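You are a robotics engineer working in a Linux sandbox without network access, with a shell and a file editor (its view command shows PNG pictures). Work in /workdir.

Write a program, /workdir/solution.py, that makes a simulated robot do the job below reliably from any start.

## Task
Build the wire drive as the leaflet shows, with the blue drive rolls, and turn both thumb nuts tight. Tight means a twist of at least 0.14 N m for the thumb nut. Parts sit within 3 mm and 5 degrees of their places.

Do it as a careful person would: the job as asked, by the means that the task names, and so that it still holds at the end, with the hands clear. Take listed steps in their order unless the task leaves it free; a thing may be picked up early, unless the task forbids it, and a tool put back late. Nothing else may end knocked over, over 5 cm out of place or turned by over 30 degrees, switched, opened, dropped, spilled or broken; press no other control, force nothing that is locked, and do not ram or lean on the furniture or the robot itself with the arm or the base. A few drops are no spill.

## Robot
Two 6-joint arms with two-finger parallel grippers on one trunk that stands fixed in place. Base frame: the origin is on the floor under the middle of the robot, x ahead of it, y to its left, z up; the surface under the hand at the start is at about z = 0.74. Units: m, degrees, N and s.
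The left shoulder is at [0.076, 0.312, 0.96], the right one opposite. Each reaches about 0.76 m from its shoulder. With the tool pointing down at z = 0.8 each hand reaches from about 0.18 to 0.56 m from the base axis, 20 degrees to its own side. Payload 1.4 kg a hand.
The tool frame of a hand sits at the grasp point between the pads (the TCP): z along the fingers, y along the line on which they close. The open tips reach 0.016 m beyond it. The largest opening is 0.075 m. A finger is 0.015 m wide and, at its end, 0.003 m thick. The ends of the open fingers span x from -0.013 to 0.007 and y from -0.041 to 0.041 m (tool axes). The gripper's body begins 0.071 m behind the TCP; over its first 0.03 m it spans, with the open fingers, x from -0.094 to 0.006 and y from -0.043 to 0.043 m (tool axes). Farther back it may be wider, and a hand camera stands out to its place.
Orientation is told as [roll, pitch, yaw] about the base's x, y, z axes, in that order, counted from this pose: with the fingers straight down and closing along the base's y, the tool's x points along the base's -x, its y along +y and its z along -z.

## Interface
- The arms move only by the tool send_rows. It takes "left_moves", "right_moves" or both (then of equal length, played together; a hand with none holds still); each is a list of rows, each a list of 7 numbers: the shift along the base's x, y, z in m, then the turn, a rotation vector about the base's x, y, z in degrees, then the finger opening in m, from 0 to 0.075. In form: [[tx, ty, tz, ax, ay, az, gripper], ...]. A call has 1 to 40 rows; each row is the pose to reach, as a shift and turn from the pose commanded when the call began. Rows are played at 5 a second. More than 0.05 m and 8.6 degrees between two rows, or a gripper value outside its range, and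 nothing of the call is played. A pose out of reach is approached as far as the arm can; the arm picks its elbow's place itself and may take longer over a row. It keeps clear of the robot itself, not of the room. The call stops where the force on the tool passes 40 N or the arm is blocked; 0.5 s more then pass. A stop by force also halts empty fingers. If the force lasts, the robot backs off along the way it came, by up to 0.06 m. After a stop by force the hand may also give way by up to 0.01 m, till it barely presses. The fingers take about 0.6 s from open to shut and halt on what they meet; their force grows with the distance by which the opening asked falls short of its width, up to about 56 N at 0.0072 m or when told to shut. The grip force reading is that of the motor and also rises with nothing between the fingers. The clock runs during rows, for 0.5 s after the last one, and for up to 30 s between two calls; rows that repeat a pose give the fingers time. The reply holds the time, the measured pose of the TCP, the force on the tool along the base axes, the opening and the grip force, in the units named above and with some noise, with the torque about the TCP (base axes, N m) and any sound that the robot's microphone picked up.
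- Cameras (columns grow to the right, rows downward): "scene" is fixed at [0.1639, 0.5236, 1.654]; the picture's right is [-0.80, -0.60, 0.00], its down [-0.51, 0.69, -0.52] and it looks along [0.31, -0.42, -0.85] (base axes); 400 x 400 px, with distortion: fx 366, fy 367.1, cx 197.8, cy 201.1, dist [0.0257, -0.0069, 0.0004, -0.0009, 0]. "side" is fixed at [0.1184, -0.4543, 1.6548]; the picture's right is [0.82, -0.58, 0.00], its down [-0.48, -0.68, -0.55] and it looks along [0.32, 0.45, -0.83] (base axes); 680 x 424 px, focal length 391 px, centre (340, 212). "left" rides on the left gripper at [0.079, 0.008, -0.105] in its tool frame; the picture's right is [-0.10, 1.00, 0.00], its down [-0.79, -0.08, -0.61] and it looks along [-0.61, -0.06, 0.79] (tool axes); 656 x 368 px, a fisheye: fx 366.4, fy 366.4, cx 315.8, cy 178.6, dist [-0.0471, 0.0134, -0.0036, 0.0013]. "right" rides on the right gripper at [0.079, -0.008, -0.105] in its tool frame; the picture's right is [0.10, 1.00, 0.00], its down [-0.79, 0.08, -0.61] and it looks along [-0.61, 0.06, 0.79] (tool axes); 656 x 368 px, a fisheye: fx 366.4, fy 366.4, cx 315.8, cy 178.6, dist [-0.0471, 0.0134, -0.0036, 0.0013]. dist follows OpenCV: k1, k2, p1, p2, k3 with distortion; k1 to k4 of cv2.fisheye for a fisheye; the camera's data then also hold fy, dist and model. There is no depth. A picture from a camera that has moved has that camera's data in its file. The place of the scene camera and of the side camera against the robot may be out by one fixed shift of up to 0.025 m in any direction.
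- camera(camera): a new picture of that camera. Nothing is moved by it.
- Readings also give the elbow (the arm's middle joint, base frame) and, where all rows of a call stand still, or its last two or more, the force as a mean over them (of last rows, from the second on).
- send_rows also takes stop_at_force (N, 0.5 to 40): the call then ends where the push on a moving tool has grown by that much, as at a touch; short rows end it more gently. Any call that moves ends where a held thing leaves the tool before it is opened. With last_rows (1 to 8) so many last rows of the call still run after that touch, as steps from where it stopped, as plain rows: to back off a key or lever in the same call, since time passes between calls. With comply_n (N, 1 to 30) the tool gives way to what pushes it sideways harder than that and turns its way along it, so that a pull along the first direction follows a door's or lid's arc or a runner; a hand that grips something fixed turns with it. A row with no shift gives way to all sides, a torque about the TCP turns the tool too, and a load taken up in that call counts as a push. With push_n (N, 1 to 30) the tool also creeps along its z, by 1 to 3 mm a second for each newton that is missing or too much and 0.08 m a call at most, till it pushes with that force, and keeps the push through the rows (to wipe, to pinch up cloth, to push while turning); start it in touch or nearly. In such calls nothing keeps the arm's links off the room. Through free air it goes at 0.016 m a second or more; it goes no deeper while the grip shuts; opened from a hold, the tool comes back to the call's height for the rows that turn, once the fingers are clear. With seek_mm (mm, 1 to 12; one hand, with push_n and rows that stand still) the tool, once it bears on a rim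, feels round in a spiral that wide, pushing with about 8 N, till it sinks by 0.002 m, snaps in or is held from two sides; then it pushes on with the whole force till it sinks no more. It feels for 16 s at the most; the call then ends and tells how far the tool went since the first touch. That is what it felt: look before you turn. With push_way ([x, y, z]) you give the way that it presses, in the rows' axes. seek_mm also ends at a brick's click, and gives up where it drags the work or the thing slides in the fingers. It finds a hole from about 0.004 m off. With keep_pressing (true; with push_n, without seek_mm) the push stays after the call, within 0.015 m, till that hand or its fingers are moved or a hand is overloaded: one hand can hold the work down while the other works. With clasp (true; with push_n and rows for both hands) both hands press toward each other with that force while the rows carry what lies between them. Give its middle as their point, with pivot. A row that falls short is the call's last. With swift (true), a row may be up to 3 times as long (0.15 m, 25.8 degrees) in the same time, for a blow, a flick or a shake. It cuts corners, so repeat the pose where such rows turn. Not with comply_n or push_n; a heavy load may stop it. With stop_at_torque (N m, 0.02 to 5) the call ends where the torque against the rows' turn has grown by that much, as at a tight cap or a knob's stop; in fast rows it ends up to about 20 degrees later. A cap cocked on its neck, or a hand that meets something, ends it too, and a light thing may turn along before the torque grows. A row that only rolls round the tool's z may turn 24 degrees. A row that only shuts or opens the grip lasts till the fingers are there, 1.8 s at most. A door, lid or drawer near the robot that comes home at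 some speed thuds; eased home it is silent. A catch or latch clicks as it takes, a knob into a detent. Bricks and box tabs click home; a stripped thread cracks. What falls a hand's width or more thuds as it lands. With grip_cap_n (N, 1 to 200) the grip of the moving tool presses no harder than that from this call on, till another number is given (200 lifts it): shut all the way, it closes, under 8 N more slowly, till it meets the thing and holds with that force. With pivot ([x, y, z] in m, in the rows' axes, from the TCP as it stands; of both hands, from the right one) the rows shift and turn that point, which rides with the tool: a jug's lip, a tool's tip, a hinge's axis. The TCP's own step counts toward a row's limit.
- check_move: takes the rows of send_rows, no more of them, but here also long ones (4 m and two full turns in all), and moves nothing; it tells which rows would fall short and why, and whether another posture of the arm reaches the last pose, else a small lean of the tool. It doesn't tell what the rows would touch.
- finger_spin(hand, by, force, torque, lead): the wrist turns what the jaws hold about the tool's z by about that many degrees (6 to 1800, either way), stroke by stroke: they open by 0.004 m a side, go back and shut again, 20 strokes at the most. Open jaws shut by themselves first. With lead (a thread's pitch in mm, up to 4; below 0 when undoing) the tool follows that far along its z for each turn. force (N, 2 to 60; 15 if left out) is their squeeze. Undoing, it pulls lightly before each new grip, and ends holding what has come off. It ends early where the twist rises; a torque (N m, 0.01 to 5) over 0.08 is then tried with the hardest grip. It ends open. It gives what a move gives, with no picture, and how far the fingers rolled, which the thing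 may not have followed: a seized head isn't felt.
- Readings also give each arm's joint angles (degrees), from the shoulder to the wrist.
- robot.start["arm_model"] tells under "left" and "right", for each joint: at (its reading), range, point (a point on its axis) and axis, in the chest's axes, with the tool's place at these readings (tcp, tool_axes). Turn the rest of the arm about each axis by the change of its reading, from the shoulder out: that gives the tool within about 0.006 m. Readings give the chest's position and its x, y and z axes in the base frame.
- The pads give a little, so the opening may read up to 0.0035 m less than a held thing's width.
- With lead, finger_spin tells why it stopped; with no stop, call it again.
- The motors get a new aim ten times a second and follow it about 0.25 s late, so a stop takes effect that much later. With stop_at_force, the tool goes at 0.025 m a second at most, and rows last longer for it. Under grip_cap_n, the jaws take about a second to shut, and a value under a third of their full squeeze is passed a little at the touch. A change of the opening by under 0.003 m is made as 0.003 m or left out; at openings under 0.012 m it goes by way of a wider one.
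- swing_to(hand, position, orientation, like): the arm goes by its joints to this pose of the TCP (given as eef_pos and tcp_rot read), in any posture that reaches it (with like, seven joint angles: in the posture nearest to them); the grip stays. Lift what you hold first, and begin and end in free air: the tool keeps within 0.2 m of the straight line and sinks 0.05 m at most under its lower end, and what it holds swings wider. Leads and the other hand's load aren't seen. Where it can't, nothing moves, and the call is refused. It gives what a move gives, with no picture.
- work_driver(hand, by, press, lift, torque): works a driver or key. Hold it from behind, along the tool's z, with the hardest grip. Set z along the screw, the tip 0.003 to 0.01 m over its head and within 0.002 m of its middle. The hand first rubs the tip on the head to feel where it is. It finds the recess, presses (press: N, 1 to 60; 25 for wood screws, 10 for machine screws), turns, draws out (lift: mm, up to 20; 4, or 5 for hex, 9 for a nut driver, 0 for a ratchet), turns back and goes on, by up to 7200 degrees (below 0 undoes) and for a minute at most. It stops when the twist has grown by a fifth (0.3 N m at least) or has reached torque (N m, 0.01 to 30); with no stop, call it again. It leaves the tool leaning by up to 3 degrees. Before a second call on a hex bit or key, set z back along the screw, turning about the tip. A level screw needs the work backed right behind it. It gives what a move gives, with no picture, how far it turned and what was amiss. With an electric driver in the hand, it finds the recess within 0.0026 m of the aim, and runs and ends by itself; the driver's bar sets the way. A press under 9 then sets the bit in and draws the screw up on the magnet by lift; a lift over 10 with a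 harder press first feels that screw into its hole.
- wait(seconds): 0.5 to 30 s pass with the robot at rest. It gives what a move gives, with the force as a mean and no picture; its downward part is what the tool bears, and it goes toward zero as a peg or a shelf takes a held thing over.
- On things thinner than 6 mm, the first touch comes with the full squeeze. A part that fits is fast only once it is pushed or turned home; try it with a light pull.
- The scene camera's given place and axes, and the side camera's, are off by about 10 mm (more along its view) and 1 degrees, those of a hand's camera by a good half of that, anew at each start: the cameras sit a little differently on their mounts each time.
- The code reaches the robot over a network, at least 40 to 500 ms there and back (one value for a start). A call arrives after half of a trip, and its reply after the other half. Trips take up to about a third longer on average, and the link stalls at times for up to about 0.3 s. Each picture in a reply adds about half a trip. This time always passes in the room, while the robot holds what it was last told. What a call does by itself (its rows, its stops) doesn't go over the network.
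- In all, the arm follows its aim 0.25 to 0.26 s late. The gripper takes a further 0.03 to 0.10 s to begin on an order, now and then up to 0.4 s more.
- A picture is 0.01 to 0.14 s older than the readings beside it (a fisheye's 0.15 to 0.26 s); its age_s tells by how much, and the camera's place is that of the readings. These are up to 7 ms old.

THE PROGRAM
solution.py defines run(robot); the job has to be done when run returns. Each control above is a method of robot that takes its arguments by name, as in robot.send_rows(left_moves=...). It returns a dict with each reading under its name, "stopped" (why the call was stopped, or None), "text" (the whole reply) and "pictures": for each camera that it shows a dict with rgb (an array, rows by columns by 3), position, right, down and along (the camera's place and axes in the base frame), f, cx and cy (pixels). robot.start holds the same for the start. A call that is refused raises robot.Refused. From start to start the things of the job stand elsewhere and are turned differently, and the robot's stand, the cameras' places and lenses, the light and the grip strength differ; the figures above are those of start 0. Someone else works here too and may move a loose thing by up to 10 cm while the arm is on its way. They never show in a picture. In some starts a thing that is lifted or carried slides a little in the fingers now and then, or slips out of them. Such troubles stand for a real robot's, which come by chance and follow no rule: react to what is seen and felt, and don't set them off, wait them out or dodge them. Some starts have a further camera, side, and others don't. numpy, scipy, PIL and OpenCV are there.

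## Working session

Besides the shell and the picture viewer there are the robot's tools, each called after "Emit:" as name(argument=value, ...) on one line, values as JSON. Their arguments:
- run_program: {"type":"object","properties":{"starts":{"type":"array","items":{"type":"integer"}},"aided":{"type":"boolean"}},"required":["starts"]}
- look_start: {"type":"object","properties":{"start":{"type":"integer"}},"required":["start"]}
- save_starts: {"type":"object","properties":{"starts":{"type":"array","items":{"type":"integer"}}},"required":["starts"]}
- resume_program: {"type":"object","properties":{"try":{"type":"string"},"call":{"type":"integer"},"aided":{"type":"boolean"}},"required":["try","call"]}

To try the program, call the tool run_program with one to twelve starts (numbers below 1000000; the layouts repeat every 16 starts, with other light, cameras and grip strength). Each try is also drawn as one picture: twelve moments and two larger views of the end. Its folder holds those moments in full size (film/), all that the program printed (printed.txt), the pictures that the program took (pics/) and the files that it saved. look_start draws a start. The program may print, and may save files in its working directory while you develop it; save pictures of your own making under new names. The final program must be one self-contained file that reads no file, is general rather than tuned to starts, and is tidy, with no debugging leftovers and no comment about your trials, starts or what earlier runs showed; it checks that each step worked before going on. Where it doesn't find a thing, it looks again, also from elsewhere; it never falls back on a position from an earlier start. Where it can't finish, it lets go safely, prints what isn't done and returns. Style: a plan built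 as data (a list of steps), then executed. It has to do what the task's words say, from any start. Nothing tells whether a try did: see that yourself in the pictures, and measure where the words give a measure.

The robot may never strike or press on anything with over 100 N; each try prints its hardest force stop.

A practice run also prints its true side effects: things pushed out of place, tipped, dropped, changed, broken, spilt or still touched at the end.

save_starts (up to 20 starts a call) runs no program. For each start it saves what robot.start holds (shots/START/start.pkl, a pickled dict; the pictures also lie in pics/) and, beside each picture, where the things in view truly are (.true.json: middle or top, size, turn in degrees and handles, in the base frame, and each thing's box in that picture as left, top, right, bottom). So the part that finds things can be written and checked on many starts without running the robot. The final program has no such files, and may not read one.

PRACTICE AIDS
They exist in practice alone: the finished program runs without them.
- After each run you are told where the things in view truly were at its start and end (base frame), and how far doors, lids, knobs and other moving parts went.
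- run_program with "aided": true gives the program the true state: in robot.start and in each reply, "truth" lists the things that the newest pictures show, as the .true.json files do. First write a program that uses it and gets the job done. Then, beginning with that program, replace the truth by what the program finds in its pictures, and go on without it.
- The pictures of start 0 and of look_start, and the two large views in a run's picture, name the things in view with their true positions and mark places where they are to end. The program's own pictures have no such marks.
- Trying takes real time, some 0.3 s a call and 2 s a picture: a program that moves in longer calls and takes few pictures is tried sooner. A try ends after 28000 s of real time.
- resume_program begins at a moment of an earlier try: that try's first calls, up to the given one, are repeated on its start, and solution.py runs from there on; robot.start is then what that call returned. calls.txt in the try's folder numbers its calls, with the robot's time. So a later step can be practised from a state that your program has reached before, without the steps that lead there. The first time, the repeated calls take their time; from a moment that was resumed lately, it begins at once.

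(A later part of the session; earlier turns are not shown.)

```bash
cd /workdir; cat dev/x_tumble.py; cat src/i_pinch.py
```

```text
"""Practice only: lays parts down in fallen poses, has the program stand them up again, then drops parts on the plate."""
from dbg import *
import copy
S=START[0]
CASES=[(RIGHT_ARM,(-0.5,-0.3,0.8)),(LEFT_ARM,(0,-0.43,0.9)),(RIGHT_ARM,(0.72,-0.69,0)),(LEFT_ARM,(-0.08,1,0)),(TENSIONER,(1,0,0)),(INLET_GUIDE,(0,1,0)),
       (INLET_GUIDE,(0,0,1)),(MIDDLE_GUIDE,(0,1,0)),(MIDDLE_GUIDE,(0,0,1)),(SMALL_GEAR,(0,0.92,0.38)),(LARGE_GEAR,(0,0,1)),(NUT,(0,1,0))]
def near(kind,d,target): return (np.abs(d[...,2]-unit(target)[2])<0.15) if kind.round else d@unit(target)>0.95
def aimed(kind,target):
    R=copy.copy(Righting(kind));_,drops=tumbles(kind.shape);R.stands=near(kind,DOWNS[R.rests],target);left=30.0*~R.stands
    for _ in range(5):
        R.after=drops/2+np.maximum(left[R.rests],NEAR@left[R.rests]/NEAR.sum(1));R.onward=(R.holding+R.after).min(1);left=np.minimum(left,4+(R.holding+R.onward[:,None]).min(0))
    return R
def step_of(kind): return next(st for st in PLAN if st.kind is kind)
def tries(J,f,n=5):
    for _ in range(n):
        try:
            J.recover();return f()
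        except Trouble as t: print('TROUBLE',t)
    raise Trouble('tries')
def lay(J,kind,target):
    B=J.bench;R=aimed(kind,target);th=min((t for t in B.loose if t.kind is kind),key=lambda t:t.middle[0])
    for i in range(5):
        J.scout.find_lost(kind)
        if th.lost: raise Trouble('lost')
        if near(kind,-th.place[2,:3],target) or i==4: break
        w=easiest(R.ways(B,th))
        if w is None: print('no way to lay');break
        LOG('way','lay',w);J.take(w);J.set_down(w.end@turn('z',heading(w.grip.tool@J.load.held)*kind.round),w.gap)
    print('LAID',kind.name,-th.place[2,:3],'wanted',target);return th
def only(J,th):
    """fetches this very thing"""
    bw=L.best_way;L.best_way=lambda b,ts,*a:bw(b,[t for t in ts if t is th],*a)
    try: return tries(J,lambda:J.fetch(step_of(th.kind)))
    finally: L.best_way=bw
def drop(J,goal,rng,n):
    B,arm=J.bench,J.arm;load=arm.load
    for i in range(50):
        p=shift(rng.uniform(-70,70),rng.uniform(-45,45),rng.uniform(50,62))@pose(axes=goal)@turn('z',rng.uniform(-25,25));t=B.plate@p@inv(load.held)
        if effort(arm,t)<4: break
    B.travel(arm,t);last=J.held_place();arm.grip(arm.opening+16);arm.load=None;arm.go(arm.drawn_in(shift(z=30)@arm.aim));print('DROP',load.kind.name,p[:3,3])
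    J.scout.views=[];J.scout.calibrate(arm);vs=[]
    for v in J.scout.views:
        c=copy.copy(v.arm.placed(v));c.arm=None;vs.append(c)
    J.scout.views=[]
    pickle.dump((load.kind.name,B.plate,last,vs),open('drop%d.pkl'%n,'wb'))
def run(robot):
    J=Job(robot);J.scout.take_stock(robot.start['pictures']);rng=np.random.default_rng(S)
    kind,target=CASES[S%12];goal=None
    try:
        th=tries(J,lambda:lay(J,kind,target),3);goal=only(J,th);print('RIGHTED',kind.name,CALLS[0])
        drop(J,goal,rng,0)
    except Trouble as t: print('FAILED',t)
    others=[k for k in (SMALL_GEAR,LARGE_GEAR,BLUE_ROLL,NUT,MIDDLE_GUIDE,INLET_GUIDE,LEFT_ARM,TENSIONER) if k is not kind]
    try: drop(J,tries(J,lambda:J.fetch(step_of(others[S%7])),3),rng,1)
    except Trouble as t: print('FAILED2',t)
    J.withdraw()


# ---------------------------------------------------------------- parts that have fallen over or lie awkwardly

PINCH_GAP = 11


def faces(axis, width, *spots):
    return [(pose(spot, ALONG[axis] @ turn("x", 90)), width, (0, 180)) for spot in spots]


def barrel(axis, width, *spots):
    return [(pose(spot, ALONG[axis]), width, range(0, 360, 20)) for spot in spots]


def block_sites(thickness, length):
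    spots, skew = [(0, 0, z) for z in (3, 9, 17, 25, 31)], math.degrees(math.atan2(length, thickness))
    edges = [(pose(spot), math.hypot(thickness, length), (skew, 180 - skew, 180 + skew, -skew)) for spot in spots[3:]]
    return faces("y", thickness, *spots) + faces("x", length, *spots) + faces("z", 33.7, spots[2]) + edges


def wheel_sites(height, *barrels):
    return faces("z", height, (0, 0, height / 2)) + [site for width, z in barrels for site in barrel("z", width, (0, 0, z))]


def arm_sites(side):
    lug, fork = (side * 27.7, -2.2, 35), [(side * x, 0.5, 11) for x in (48, 61)]
    return (faces("y", 11.8, lug) + faces("x", 23.7, lug) + faces("y", 10.1, *fork) + faces("y", 21.2, (0, 0, 14))
            + faces("z", 27.7, (0, 0, 14), (side * 16, -26, 14)) + faces("z", 21.3, *fork))


# Where the pads can close on a part: a frame midway between them, their distance, and their directions (degrees from the frame's y).
SITES = {SMALL_GEAR: wheel_sites(18, (18, 15), (26.5, 5)), LARGE_GEAR: wheel_sites(20, (21.3, 16), (41.5, 5)),
         BLUE_ROLL: wheel_sites(11.3, (40, 7)), NUT: wheel_sites(14.5, (26, 8)),
         MIDDLE_GUIDE: block_sites(13.8, 23.7), INLET_GUIDE: block_sites(15.5, 19.6), LEFT_ARM: arm_sites(-1), RIGHT_ARM: arm_sites(1),
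         TENSIONER: wheel_sites(23.3, (16.2, 5), (16.2, 19)) + barrel("y", 23.1, (0, 52, 12))}
REVERSIBLE = (BLUE_ROLL, NUT, TENSIONER)


def directions(count):
    """Directions spread evenly over the sphere, the first of them straight down."""
    z, a = np.linspace(-1, 1, count), np.arange(count) * math.pi * (3 - math.sqrt(5))
    return np.c_[np.sqrt(1 - z * z) * np.cos(a), np.sqrt(1 - z * z) * np.sin(a), z]


DOWNS = directions(900)
NEAR = DOWNS @ DOWNS.T > math.cos(math.radians(9))


def tumbles(shape):
    """For each of the DOWNS: which of them is down once the shape has come to rest, and how far it has sunk by then."""
    grid = shape.centre + np.mgrid[-25:26, -25:26, -25:26].reshape(3, -1).T * shape.radius / 25
    corners = shape.skin[ConvexHull(shape.skin).vertices] - grid[shape.distance(grid) < 0].mean(0)
    downs = DOWNS
    for step in np.geomspace(0.1, 0.01, 600):
        downs = downs - step * corners[(downs @ corners.T).argmax(1)] / shape.radius
        downs /= norm(downs, axis=1, keepdims=True)
    return (downs @ DOWNS.T).argmax(1), (DOWNS @ corners.T).max(1) - (downs @ corners.T).max(1)


class Pinch:
    """A grip from any side, at one of a part's sites. It comes and goes along the fingers."""

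    slanted = True

    def __init__(self, site, closing, tilt, depth):
        self.frame, self.width, closings = site
        self.flat, self.tool = len(closings) == 2, self.frame @ pointing(closing, tilt) @ shift(-1.5, 0, -depth)
        self.cost = 1.5 * (len(closings) == 4) + (depth - 7) ** 2 / 80


@functools.lru_cache(maxsize=None)
class Righting:
    """The cost of standing a part of this kind up, by pinching it and letting it go with another of the DOWNS down.

    rests tells on which of them it then comes to lie; after is the cost from there on, and onward the least of that for each pinch.
    """

    def __init__(self, kind):
        self.kind, self.pinches = kind, []
        for site in SITES[kind]:
            for choice in itertools.product(site[2], range(0, 360, 10), (7, 12, 16)):
                pinch = Pinch(site, *choice)
                if clearance(kind, pinch, 5) > 0.9 and (spare := clearance(kind, pinch, PINCH_GAP)) > 1.5:
                    pinch.cost += max(0, 4 - spare) ** 2 / 3 + norm(site[0][:3, 3] - kind.shape.centre) / 50
                    self.pinches.append(pinch)
        self.rests, drops = tumbles(kind.shape)
        self.holding = np.array([self.awkwardness(pinch, DOWNS) for pinch in self.pinches])
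        self.stands = (self.rests == 0) | (self.rests == len(DOWNS) - 1) & (kind in REVERSIBLE)
        left = 30.0 * ~self.stands
        for _ in range(5):
            self.after = drops / 2 + np.maximum(left[self.rests], NEAR @ left[self.rests] / NEAR.sum(1))
            self.onward = (self.holding + self.after).min(1)
            left = np.minimum(left, 4 + (self.holding + self.onward[:, None]).min(0))

    def awkwardness(self, grip, downs, free=0.0):
        """The cost of holding the part with these directions down, this far over the table."""
        room, (_, across, along) = headroom(self.kind, grip, downs, PINCH_GAP) + free, (downs @ grip.tool[:3, :3]).T
        cost = grip.cost + 2.5 * (1 - along) + 5 * across ** 2 + np.maximum(0, 4 - room) ** 2 / 10
        return np.where((room > 0.5) & (along > 0.42), cost, math.inf)

    def ahead(self, arms, place, down):
        """The effort that the next pinch needs when the part is let go in this pose."""
        if self.stands[down]:
            return 0.0
        rest, middle = self.rests[down], pose(self.kind.shape.centre)
        lying = place @ middle @ arc(DOWNS[rest], DOWNS[down]) @ inv(middle)
        costs = self.holding[:, rest] + self.onward
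        costs -= costs.min()
        return min(10, *(costs[k] + effort(arm, lying @ self.pinches[k].tool) for k in np.argsort(costs)[:5] for arm in arms))

    def puts(self, bench, thing, takes):
        """Ways to set the thing down on the mat, after one of these takes."""
        points, legs = free_points(bench, thing), []
        for cost, arm, grip in takes:
            costs = self.awkwardness(grip, DOWNS) + self.after
            down = int(costs.argmin())
            handy = sorted(points, key=lambda p: abs(norm((p - arm.chain.base)[:2]) - 390) + norm((p - thing.middle)[:2]) / 4)
            for point, yaw in itertools.product(handy[:18:3], range(0, 360, 24)):
                end = pose(point, turn("z", yaw)) @ self.kind.resting(DOWNS[down])
                if (strained := effort(arm, end @ grip.tool)) < 4:
                    legs.append((cost + costs[down] + self.ahead(bench.arms, end, down), strained, arm, grip, end))
        return [Way(cost + cost_of(bench, arm, end @ grip.tool, grip.width + PINCH_GAP, thing, grip.slanted), arm, grip, PINCH_GAP, thing, end, False)
                for cost, _, arm, grip, end in sorted(legs, key=lambda leg: leg[0] + leg[1])[:40]]

    def ways(self, bench, thing):
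        """Ways to pinch the thing where it lies and to set it down in a better way."""
        free, takes = max(0, self.kind.levels(thing.place)[0] - bench.table - 4), []
        for pinch, onward in zip(self.pinches, self.onward):
            if (cost := self.awkwardness(pinch, -thing.place[2, :3], free)) + onward < math.inf:
                takes += [(cost + cost_at(bench, arm, thing, thing.place, pinch, PINCH_GAP), onward, arm, pinch) for arm in bench.arms]
        takes = sorted((take for take in takes if take[0] < math.inf), key=lambda take: take[0] + take[1])[:8]
        return self.puts(bench, thing, [(cost, arm, pinch) for cost, _, arm, pinch in takes])


def best_way(bench, things, seat, relay):
    """The way in which to begin bringing one of the things to the seat, or None."""
    standing = [thing for thing in things if not thing.fallen]
    return (usual_way(bench, standing, seat, relay, PICKING_GAP) or usual_way(bench, standing, seat, relay, TIGHT_GAP)
            or easiest(way for thing in things for way in Righting(thing.kind).ways(bench, thing)))
```

```bash
cd /workdir; cat src/a_math.py src/d_kinds.py src/g_find.py src/h_bench.py
```

```text
import cmath
import functools
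import itertools
import math

import cv2
import numpy as np
from scipy.linalg import block_diag
from scipy.spatial import ConvexHull


# ---------------------------------------------------------------- poses (4 x 4, millimetres)

DOWN = np.diag([-1.0, 1.0, -1.0, 1.0])
inv = np.linalg.inv
norm = np.linalg.norm


def unit(v):
    return np.asarray(v, float) / norm(v)


def wrap(degrees, period=360.0):
    return (degrees + period / 2) % period - period / 2


def rot(vector):
    return cv2.Rodrigues(np.asarray(vector, float).reshape(3, 1))[0]


def rotvec(matrix):
    r = matrix[:3, :3]
    v = np.array([r[2, 1] - r[1, 2], r[0, 2] - r[2, 0], r[1, 0] - r[0, 1]]) / 2
    sine, cosine = norm(v), (np.trace(r) - 1) / 2
    if sine < 1e-9:
        return v if cosine > 0 else cv2.Rodrigues(np.ascontiguousarray(r))[0].ravel()
    return v * math.atan2(sine, cosine) / sine


def pose(place=(0, 0, 0), axes=None):
    t = np.eye(4)
    t[:3, 3] = place
    if axes is not None:
        t[:3, :3] = axes[:3, :3]
    return t


def shift(x=0.0, y=0.0, z=0.0):
    return pose((x, y, z))


def turn(axis, degrees):
    return pose(axes=rot(np.eye(3)["xyz".index(axis)] * math.radians(degrees)))


def arc(a, b):
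    """The least turn that takes the direction a to b."""
    axis = cross(unit(a), unit(b))
    return pose(axes=rot(unit(axis if norm(axis) > 1e-9 else (1, 0, 0)) * math.atan2(norm(axis), unit(a) @ unit(b))))


def twist(v):
    """The pose for a shift v[:3] and a rotation vector v[3:]."""
    return pose(v[:3], rot(v[3:]))


def untwist(t):
    return np.r_[t[:3, 3], rotvec(t)]


def apply(t, points):
    return np.asarray(points, float) @ t[:3, :3].T + t[:3, 3]


def heading(t):
    return math.degrees(math.atan2(t[1, 0] - t[0, 1], t[0, 0] + t[1, 1]))


def lean(t):
    return math.degrees(math.acos(min(1.0, max(-1.0, t[2, 2]))))


def angle(t):
    return math.degrees(norm(rotvec(t)))


def upright(t):
    return pose(t[:3, 3], turn("z", heading(t)))


def between(a, b, share):
    return pose(a[:3, 3] + share * (b[:3, 3] - a[:3, 3]),
                rot(share * rotvec(b @ inv(a))) @ a[:3, :3])


def cross(a, b):
    return a[..., [1, 2, 0]] * b[..., [2, 0, 1]] - a[..., [2, 0, 1]] * b[..., [1, 2, 0]]


MAT, BLUE, GREEN, RED, YELLOW, BRASS, STEEL, BLACK, OTHER, HIDDEN = range(10)
UPRIGHT = (0, 0, -1)


class Kind:
    """A kind of part and how it is taken: about an upright through hold, with the fingertips down to one of the floors.

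    widths maps the directions of closing (degrees from the part's y) to the width between the pads.
    """

    def __init__(self, name, count, weight, shape, colours, floors, widths, hold=(0, 0), period=360):
        self.name, self.count, self.weight, self.shape, self.colours = name, count, weight, shape, colours
        self.floors, self.widths, self.hold, self.period = floors, widths, hold, period
        self.round, self.flat = period < 90, len(widths) <= 4
        self.worth = np.zeros(HIDDEN + 1, np.float32)
        self.worth[[MAT, *colours]] = [-1, 1] + [0.6] * (len(colours) - 1)

    def levels(self, place):
        """The heights of the part's lowest and highest point."""
        heights = apply(place, self.shape.skin)[:, 2]
        return heights.min(), heights.max()

    def resting(self, down):
        """The part with this direction of its own pointing down, on the level 0, with its middle over the origin."""
        place = arc(down, UPRIGHT)
        return shift(*-apply(place, self.shape.centre)[:2], -self.levels(place)[0]) @ place

    def like(self, place, old):
        """The pose or, if the part looks the same after half a turn, that one: whichever is nearer to the old."""
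        return min((place @ turn("z", a) for a in range(0, 360, max(self.period, 180))), key=lambda p: angle(p @ inv(old)))

    def poses(self, down):
        """The ways in which it can face when it rests with that direction down."""
        yaws = range(0, 360, 15) if down != UPRIGHT else (0,) if self.round else range(0, self.period, 15)
        return [turn("z", a) @ self.resting(down) for a in yaws]


def all_round(width):
    return dict.fromkeys(range(0, 360, 15), width)


def four_ways(thickness, length):
    return {0: thickness, 90: length, 180: thickness, 270: length}


PLATE, LEAFLET, PLATFORM = plate_shape(), leaflet_shape(), platform_shape()
SMALL_GEAR = Kind("small gear", 1, 0.4, gear_shape(12, 13.45, 11.95, 8.96, 4.03, 18), (BRASS, YELLOW, BLACK), (9.8,), all_round(18), period=30)
LARGE_GEAR = Kind("large gear", 2, 0.9, gear_shape(20, 20.9, 19.15, 10.67, 5.07, 20), (STEEL, BLACK), (10.2,), all_round(21.3), period=18)
BLUE_ROLL = Kind("blue drive roll", 2, 0.75, roll_shape(), (BLUE, STEEL, BLACK), (2.0,), all_round(40), period=0)
YELLOW_ROLL = Kind("yellow drive roll", 2, 0.75, BLUE_ROLL.shape, (YELLOW, BRASS, STEEL, BLACK), (2.0,), all_round(40), period=0)
NUT = Kind("thumb nut", 2, 0.25, nut_shape(), (BLACK, STEEL, BRASS), (3.5,), all_round(26), period=0)
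MIDDLE_GUIDE = Kind("middle guide", 1, 0.9, middle_guide_shape(), (BRASS, YELLOW), (20.0, 25.0), four_ways(13.8, 23.7), period=180)
INLET_GUIDE = Kind("inlet guide", 1, 0.3, inlet_guide_shape(), (GREEN, BRASS), (20.0, 25.0), four_ways(15.5, 19.6))
LEFT_ARM = Kind("left pressure arm", 1, 1.75, arm_shape(-1), (STEEL, BLACK), (30.0, 33.5), four_ways(11.8, 23.7), (-27.7, -2.2))
RIGHT_ARM = Kind("right pressure arm", 1, 1.75, arm_shape(1), (STEEL, BLACK), (30.0, 33.5), four_ways(11.8, 23.7), (27.7, -2.2))
TENSIONER = Kind("tensioner", 2, 0.8, tensioner_shape(), (RED, BLACK, STEEL), (11.0, 15.7), all_round(16.2))
KINDS = (SMALL_GEAR, LARGE_GEAR, BLUE_ROLL, YELLOW_ROLL, NUT, MIDDLE_GUIDE, INLET_GUIDE, LEFT_ARM, RIGHT_ARM, TENSIONER)
# The directions, in a part's frame, that can point down when it has fallen over; those that look alike are left out.
FALLS = {SMALL_GEAR: ((0, 1, 0), (0, 0.92, 0.38), (0, 0.01, 1)), LARGE_GEAR: ((0, 1, 0), (0, 0.78, 0.62), (0, 0.01, 1)),
         BLUE_ROLL: ((0, 1, 0),), YELLOW_ROLL: (), NUT: ((0, 1, 0),), MIDDLE_GUIDE: ((0, 1, 0), (1, 0, 0)), TENSIONER: ((1, -0.08, 0),),
         INLET_GUIDE: ((0, 1, 0), (0, -1, 0), (0, 0.01, 1), (-0.73, 0, -0.68), (0.87, 0, -0.49), (-1, 0, 0)),
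         LEFT_ARM: ((-0.08, 1, 0), (0.5, -0.3, 0.8), (0, -0.43, 0.9), (0.96, -0.26, 0), (-0.72, -0.69, 0)),
         RIGHT_ARM: ((0.08, 1, 0), (-0.5, -0.3, 0.8), (0, -0.43, 0.9), (-0.96, -0.26, 0), (0.72, -0.69, 0))}


class Thing:
    """One part. When it is lost, place tells where it was last and searches how often it has been looked for since.

    It is shaken once the fingers have been at it; failures lists the arms and poses that didn't get it.
    """

    def __init__(self, kind, place, score=1.0):
        self.kind, self.place, self.score = kind, place, score
        self.lost, self.searches, self.shaken, self.failures = False, 0, False, []

    @property
    def middle(self):
        return apply(self.place, self.kind.shape.centre)

    @property
    def fallen(self):
        return lean(self.place) > 8

    def doubt(self, shifts, yaw):
        """The belief that it has slid by about so many millimetres and turned by about so many degrees."""
        tip = 2.5 if self.fallen else 0.3
        return belief((shifts, shifts, min(2, shifts / 1.5)), (tip, tip, yaw), self.place)

    def covers(self, point):
        return self.kind.shape.distance(apply(inv(self.place), [(*point[:2], self.middle[2])]))[0] < 6


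# ---------------------------------------------------------------- finding things on the green mat

SURE, LIKELY = 0.45, 0.32


def tints(view):
    """Per pixel, against the mat: the logarithms of red / green, of blue / green and of the brightness."""
    logs = np.log(cv2.GaussianBlur(view.rgb.astype(np.float32), (0, 0), 0.7) + 4)
    raw = np.dstack([logs[..., 0] - logs[..., 1], logs[..., 2] - logs[..., 1], logs[..., 1]])
    sample = raw[::3, ::3].reshape(-1, 3)
    green = -(sample[:, 0] + sample[:, 1]) / 2
    sample = sample[(green > 0.13) & (green < 0.33) & (sample[:, 0] < -0.02) & (sample[:, 1] < -0.08) & (sample[:, 2] > 3.6)]
    return raw - np.float32(np.median(sample, axis=0) if len(sample) > 200 else (-0.2, -0.25, 4.6))


def plate_guesses(views, count=3):
    """Likely places of the plate, best first: a grey rectangle with mat all round. It may lie the other way round."""
    cell = 4.0
    xs, ys = np.arange(60, 900, cell), np.arange(-760, 760, cell)
    grid = np.dstack([*np.meshgrid(xs, ys), np.full((len(ys), len(xs)), TABLE_HEIGHT - TABLE)])
    grey, mat, seen = np.zeros((3,) + grid.shape[:2], np.float32)
    for view in views:
        u, v, light = cv2.split(tints(view))
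        pixels = view.project(grid).astype(np.float32)
        free = view.inside(pixels) & (apply(inv(view.frame), grid)[..., 2] > 50)
        for shape, place in view.covers:
            free[free] = ~shape.hides(apply(inv(place), view.frame[:3, 3]), apply(inv(place), grid[free]), 1.0)
        free &= cv2.remap(light, pixels, None, cv2.INTER_LINEAR) > -0.6
        for total, mask in ((grey, (np.hypot(u - 0.3, v - 0.13) < 0.16) & (light < 0.85)), (mat, np.hypot(u, v) < 0.12)):
            total += free * cv2.remap(mask.astype(np.float32), pixels, None, cv2.INTER_LINEAR)
        seen += free
    grey, mat = (2 * grey - seen) / (seen + 0.2), (mat - 0.7 * grey) / (seen + 0.2)
    x, y = np.meshgrid(*[np.arange(-40, 41) * cell] * 2)
    yaws, scores = np.arange(-180, 0, 5), []
    for a in np.radians(yaws):
        out = np.maximum(np.abs(x * math.cos(a) + y * math.sin(a)) - 88, np.abs(y * math.cos(a) - x * math.sin(a)) - 60)
        inner, rim = np.float32(out < 0), np.float32((out > 0) & (out < 30))
        scores.append(cv2.filter2D(grey, -1, inner / inner.sum()) + cv2.filter2D(mat, -1, rim / rim.sum()))
    best, guesses = np.max(scores, axis=0), []
    for _ in range(count):
        row, column = np.unravel_index(best.argmax(), best.shape)
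        guesses.append(pose(grid[row, column], turn("z", yaws[np.argmax([s[row, column] for s in scores])])))
        best[norm(grid - grid[row, column], axis=2) < 100] = -9
    return guesses


def colours(view, solids):
    """The colour of every second pixel; HIDDEN where the hand or one of the solids shows."""
    u, v, light = cv2.split(np.ascontiguousarray(tints(view)[::2, ::2]))
    grey, gold = np.hypot(u - 0.28, v - 0.1) < 0.2, (v < -0.4) & (u > 0.1)
    tests = {MAT: (np.hypot(u, v) < 0.12) & (light > -1.1), BLUE: (v > 0.36) & (u < 0.2), GREEN: (u < -0.25) & (v < -0.1),
             RED: (u > 0.85), YELLOW: gold & (light > 0.1), BRASS: gold, STEEL: grey & (light > -0.55), BLACK: grey | (light < -1.1)}
    labels = np.select(list(tests.values()), list(tests), OTHER).astype(np.uint8)
    pixels = np.dstack(np.meshgrid(*(np.arange(1, n, 4) for n in view.size)))
    hidden = np.zeros(pixels.shape[:2], bool)
    for shape, place in list(view.covers) + list(solids):
        hidden |= silhouette(view, shape, place, pixels, 2.0)
    labels[cv2.resize(hidden.astype(np.uint8), labels.shape[::-1], interpolation=cv2.INTER_NEAREST) > 0] = HIDDEN
    return labels


def silhouette(view, shape, place, pixels, grow=0.0):
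    back = inv(place)
    eye = apply(back, view.frame[:3, 3])
    return shape.hides(eye, eye + 2000 * view.rays(pixels.reshape(-1, 2)) @ back[:3, :3].T, grow).reshape(pixels.shape[:-1])


class Survey:
    """What several pictures show of the table round the plate, leaving out the solids that are known."""

    CELL = 4.0

    def __init__(self, views, plate, solids):
        self.views, self.plate, self.solids = views, plate, solids
        self.labels = [colours(view, solids) for view in views]
        self.cells = np.dstack(np.meshgrid(np.arange(-580, 581, self.CELL), np.arange(-320, 421, self.CELL)))

    def shares(self, height):
        """Per colour and cell at this height, the weight of the pictures that show that colour there."""
        points = apply(self.plate, np.dstack([self.cells, np.full(self.cells.shape[:2], TABLE + height)]))
        total = np.zeros((HIDDEN,) + points.shape[:2], np.float32)
        for view, labels in zip(self.views, self.labels):
            seen = apply(inv(view.frame), points)
            found = cv2.remap(labels, (view.pixels(seen) / 2).astype(np.float32), None, cv2.INTER_NEAREST, borderValue=HIDDEN)
            weight = np.where(seen[..., 2] > 0, (300 / norm(seen, axis=2)) ** 3, 0)
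            total += (found == np.arange(HIDDEN)[:, None, None]) * weight.astype(np.float32)
        return total

    def leaflet(self):
        """Its foot is a straight edge of its own length at which the mat ends."""
        shares = self.shares(0)
        mat = (np.minimum(4 * shares[MAT], shares.sum(0)) * 2 - shares.sum(0)) / (shares.sum(0) + 0.03)
        x, y = np.meshgrid(*[np.arange(-64, 65) * self.CELL] * 2)
        yaws, scores = np.arange(-30, 31, 2), []
        for a in np.radians(yaws):
            side, back = np.abs(x * math.cos(a) + y * math.sin(a)) - 210, y * math.cos(a) - x * math.sin(a)
            paper = np.float32((side < 0) & (back > 0) & (back < 40))
            rim = np.float32((side < 30) & (back > -24) & (back < 40)) - paper
            scores.append(cv2.filter2D(mat, -1, rim / rim.sum() - paper / paper.sum()) * (self.cells[..., 1] > 70))
        k, row, column = np.unravel_index(np.argmax(scores), np.shape(scores))
        guess = self.plate @ shift(*self.cells[row, column], TABLE) @ turn("z", yaws[k])
        return upright(fit(self.views, LEAFLET, guess, belief((15, 8, 1), (0.2, 0.2, 2)), self.solids, sigmas=(5, 3, 2)).place)

    def bare(self):
        """Points near the plate that have mat, or loose things on it, all round them."""
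        shares = self.shares(0)
        mat = np.uint8(shares[MAT] > 0.5 * shares.sum(0))
        mat = cv2.erode(cv2.morphologyEx(mat, cv2.MORPH_CLOSE, np.ones((21, 21), np.uint8)), np.ones((17, 17), np.uint8))
        cells = self.cells[::10, ::10][mat[::10, ::10] > 0]
        return apply(self.plate, [(*cell, TABLE) for cell in cells if norm(cell) < 330] or np.zeros((0, 3)))

    def spots(self, shares, colours):
        """Places on the table where a patch of these colours stands out, the plainest first."""
        share = shares[list(colours)].sum(0) / (shares.sum(0) + 0.03)
        around = cv2.GaussianBlur(shares[MAT] / (shares.sum(0) + 0.03), (0, 0), 10)
        peak = cv2.GaussianBlur(share, (0, 0), 1.8) - cv2.GaussianBlur(share, (0, 0), 8)
        tops = (peak >= cv2.dilate(peak, np.ones((11, 11), np.uint8))) & (peak > 0.1) & (around > 0.2)
        return [apply(self.plate, (*cell, TABLE)) for cell in self.cells[tops][np.argsort(-peak[tops])]]

    def shown(self, k, points):
        """The share of the points that picture k shows."""
        seen = apply(inv(self.views[k].frame), points)
        pixels = self.views[k].pixels(seen)
        free = self.views[k].inside(pixels) & (seen[:, 2] > 0)
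        free[free] = self.labels[k][tuple((pixels[free, ::-1] / 2).astype(int).T)] != HIDDEN
        return free.mean()

    def best_views(self, point, count):
        def worth(k):
            eye = self.views[k].frame[:3, 3]
            around = point + 25 * np.array(list(itertools.product((-1, 0, 1), (-1, 0, 1), (0, 1))))
            return self.shown(k, around) ** 3 * max(eye[2] - point[2], 1) ** 0.5 / norm(eye - point) ** 2.5

        order = sorted(range(len(self.views)), key=worth, reverse=True)[:count]
        return [k for k in order if worth(k) > 0.2 * worth(order[0])]

    def match(self, kind, point, poses):
        """Those of the poses, slid about near the point, whose silhouettes cover the most of the kind's colours."""
        slides = np.dstack(np.meshgrid(*[np.arange(-32, 33, 2.0)] * 2))
        middle = point + (0, 0, kind.shape.centre[2])
        places = [pose(point) @ p for p in poses]
        totals, areas = np.zeros((len(poses),) + slides.shape[:2]), np.zeros(len(poses))
        for k in self.best_views(point, 3):
            view, worth = self.views[k], kind.worth[self.labels[k]]
            centre = view.project(middle)
            scale = view.focal[0] / norm(view.frame[:3, 3] - middle)
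            r = int(kind.shape.radius * scale * 0.62) + 3
            moves = (view.project(middle + np.dstack([slides, 0 * slides[..., 0]])) - centre) / 2
            reach = int(np.abs(moves).max()) + 2
            patch = cv2.getRectSubPix(np.pad(worth, 1), (2 * (r + reach) + 1,) * 2, tuple(centre / 2 + 1))
            pixels = centre + 2.0 * np.dstack(np.meshgrid(*[np.arange(-r, r + 1)] * 2))
            for n, place in enumerate(places):
                inner = silhouette(view, kind.shape, place, pixels).astype(np.float32)
                rim = cv2.dilate(inner, np.ones((5, 5), np.uint8)) - inner
                answer = cv2.matchTemplate(patch, inner, cv2.TM_CCORR) - 0.5 * cv2.matchTemplate(np.maximum(patch, 0), rim, cv2.TM_CCORR)
                totals[n] += cv2.remap(answer, (moves + reach).astype(np.float32), None, cv2.INTER_LINEAR)
                areas[n] += inner.sum()
        tops = totals.reshape(len(poses), -1)
        return [(tops[n].max() / max(areas[n], 1), tops[n].max(), shift(*slides.reshape(-1, 2)[tops[n].argmax()]) @ places[n])
                for n in np.argsort(-tops.max(1))]

    def identify(self, kind, point, down):
        """The thing of this kind, with that direction down, that best explains what shows at the point; or None."""
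        matches, things = self.match(kind, point, kind.poses(down)), []
        for fill, cover, place in matches[:4]:
            if fill > 0.2 and cover > 0.8 * matches[0][1]:
                prior = belief((4, 4, 2), (0.5, 0.5, 8) if down == UPRIGHT else (3, 3, 8), place)
                fits = [search(self.views[k], kind.shape, [place], 5, prior, self.solids, 1, (2.5, 1.6, 1))
                        for k in self.best_views(apply(place, kind.shape.centre), 3)]
                fits = sorted(fits, key=lambda f: -f.score * min(1, f.length / 100))[:2]
                if fits:
                    score = np.mean([f.score for f in fits]) + 0.3 * (fill - 0.65) - 0.04 * (down != UPRIGHT)
                    things.append(Thing(kind, fits[0].place, score))
        return max(things, key=lambda thing: thing.score, default=None)

    def best_at(self, kind, point, shaken):
        """The same over all the ways in which it can rest, if it has been shaken."""
        things = filter(None, [self.identify(kind, point, down) for down in (UPRIGHT, *FALLS[kind] * shaken)])
        return max(things, key=lambda thing: thing.score, default=None)

    def things(self, wanted, shaken=()):
        """The most likely places of things of the wanted kinds. The shaken kinds may have fallen over."""
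        shares, found = self.shares(8), []
        for kind in (k for k in KINDS if k in wanted):
            for point in self.spots(shares, (YELLOW, BRASS) if kind.colours[0] in (YELLOW, BRASS) else kind.colours[:1])[:10]:
                sure = [t for t in found if t.score > SURE]
                if sum(t.kind is kind for t in sure) < wanted.count(kind) and not any(t.covers(point) for t in sure):
                    found += filter(None, [self.best_at(kind, point, kind in shaken)])
        chosen = []
        for thing in sorted(found, key=lambda t: -t.score):
            room = sum(t.kind is thing.kind for t in chosen) < wanted.count(thing.kind)
            if room and not any(t.covers(thing.middle) or thing.covers(t.middle) for t in chosen):
                chosen.append(thing)
        return chosen


# ---------------------------------------------------------------- what is known of the bench

class Bench:
    """The plate, the loose things and the fitted ones, and the arms' errors as they show against the plate."""

    def __init__(self, arms):
        self.arms = arms
        self.plate = self.leaflet = None
        self.sights, self.loose, self.fitted, self.bare = [], [], {}, []

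    @property
    def table(self):
        return self.plate[2, 3] + TABLE

    def assembly(self, plate=None, without=None):
        plate = self.plate if plate is None else plate
        return [(PLATE, plate)] + [(t.kind.shape, plate @ t.place) for t in self.fitted.values() if t is not without]

    def fixtures(self):
        return [(PLATFORM, np.eye(4))] + ([] if self.leaflet is None else [(LEAFLET, self.leaflet)])

    def solids(self, without=None):
        loose = [(t.kind.shape, t.place) for t in self.loose if t is not without and not t.lost]
        return self.assembly(without=without) + self.fixtures() + loose

    def add_sight(self, view, found):
        """Takes in one more view of the plate, and fits the plate's place and both arms' errors to all of them."""
        weight = inv(inv(found.information + belief(50, 20)) * 2 + inv(belief(0.3, 0.1)))
        self.plate = self.plate if self.sights else upright(found.place)
        self.sights.append((view.arm, view.readings, inv(found.place) @ view.tool, weight))
        state = np.r_[self.plate[:3, 3], heading(self.plate), np.concatenate([arm.errors for arm in self.arms])]
        usual = np.r_[0, 0, TABLE_HEIGHT - TABLE, 0, np.tile(USUAL_ERRORS, len(self.arms))]
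        prior = block_diag(np.diag([0, 0, 1.5 ** -2, 0]), *[inv(ERROR_SPREADS @ ERROR_SPREADS.T)] * len(self.arms))
        size = len(USUAL_ERRORS)
        for round_ in range(3):
            left, right = prior.copy(), prior @ (usual - state)
            for arm, readings, seen, weight in self.sights:
                own = np.r_[0:4, 4 + size * self.arms.index(arm) + np.arange(size)]

                def miss(x):
                    return untwist(seen @ inv(arm.true(readings, x[4:])) @ pose(x[:3], turn("z", x[3])))

                now = miss(state[own])
                slope = np.array([miss(state[own] + 0.01 * e) - now for e in np.eye(4 + size)]).T * 100
                trust = weight / (1 + now @ weight @ now / 40) if round_ else weight
                left[np.ix_(own, own)] += slope.T @ trust @ slope
                right[own] -= slope.T @ trust @ now
            state = state + np.linalg.solve(left, right)
        self.plate = pose(state[:3], turn("z", state[3]))
        for arm, errors in zip(self.arms, state[4:].reshape(-1, size)):
            arm.set_errors(errors)

    def room(self, points, without=None, enough=20.0):
        """The least distance of the points from the table and from all that stands on it or hangs over it."""
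        table = min(self.table, math.inf if without is None else without.place[2, 3])
        least = min(enough, points[:, 2].min() - table + 6)
        low, high = points.min(0), points.max(0)
        for shape, place in self.solids(without):
            centre = apply(place, shape.centre)
            if norm(centre - np.clip(centre, low, high)) < shape.radius + enough:
                near = points[norm(points - centre, axis=1) < shape.radius + enough]
                if len(near):
                    doubt = 12 * (shape is LEAFLET) + 5 * (shape is PLATFORM)
                    distance = shape.distance(apply(inv(place), near)).min()
                    least = min(least, max(distance - doubt, distance / 3 - doubt / 9))
        return least

    def route(self, arm, goal, cloud):
        """The corners of the lowest way up, across and down on which these points of the tool keep clear."""
        routes = []
        for pull, level in itertools.product((0, 90, 180), TABLE_HEIGHT + np.array([62, 100, 116, 145, 185, 235])):
            first, last = (arm.drawn_in(shift(z=max(0, level - apply(end, cloud)[:, 2].min())) @ end) for end in (arm.aim, goal))
            across = arm.way(last, begin=first, step=20)
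            middle = across[len(across) // 2]
            corners = [first] + [pose(unit((arm.chain.base - middle[:3, 3]) * (1, 1, 0)) * pull) @ middle] * (pull > 0) + [last]
            tools = [first] + arm.way(*corners[1:], begin=first, step=20)
            routes.append((min(self.room(apply(tool, cloud)) for tool in tools), corners))
            if routes[-1][0] > 14:
                break
        return max(routes, key=lambda route: route[0])[1]

    def travel(self, arm, goal, opening=None):
        """Sends the other arm home, then takes this one over all that is in the way to the goal."""
        for other in self.arms:
            if other is not arm and norm(other.aim[:3, 3] - other.home[:3, 3]) > 30:
                self.move(other, other.home)
        self.move(arm, goal, opening)
        arm.rest()

    def move(self, arm, goal, opening=None):
        corners = []
        for corner in self.route(arm, goal, arm.cloud(max(arm.opening, opening or 0), arm.load)):
            if min(norm(corner[:3, 3] - end[:3, 3]) for end in (arm.aim, goal)) > 3:
                corners += [corner] * 3
        arm.go(*corners, goal, opening=opening, step=40.0 if arm.load is None else 24.0)
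```

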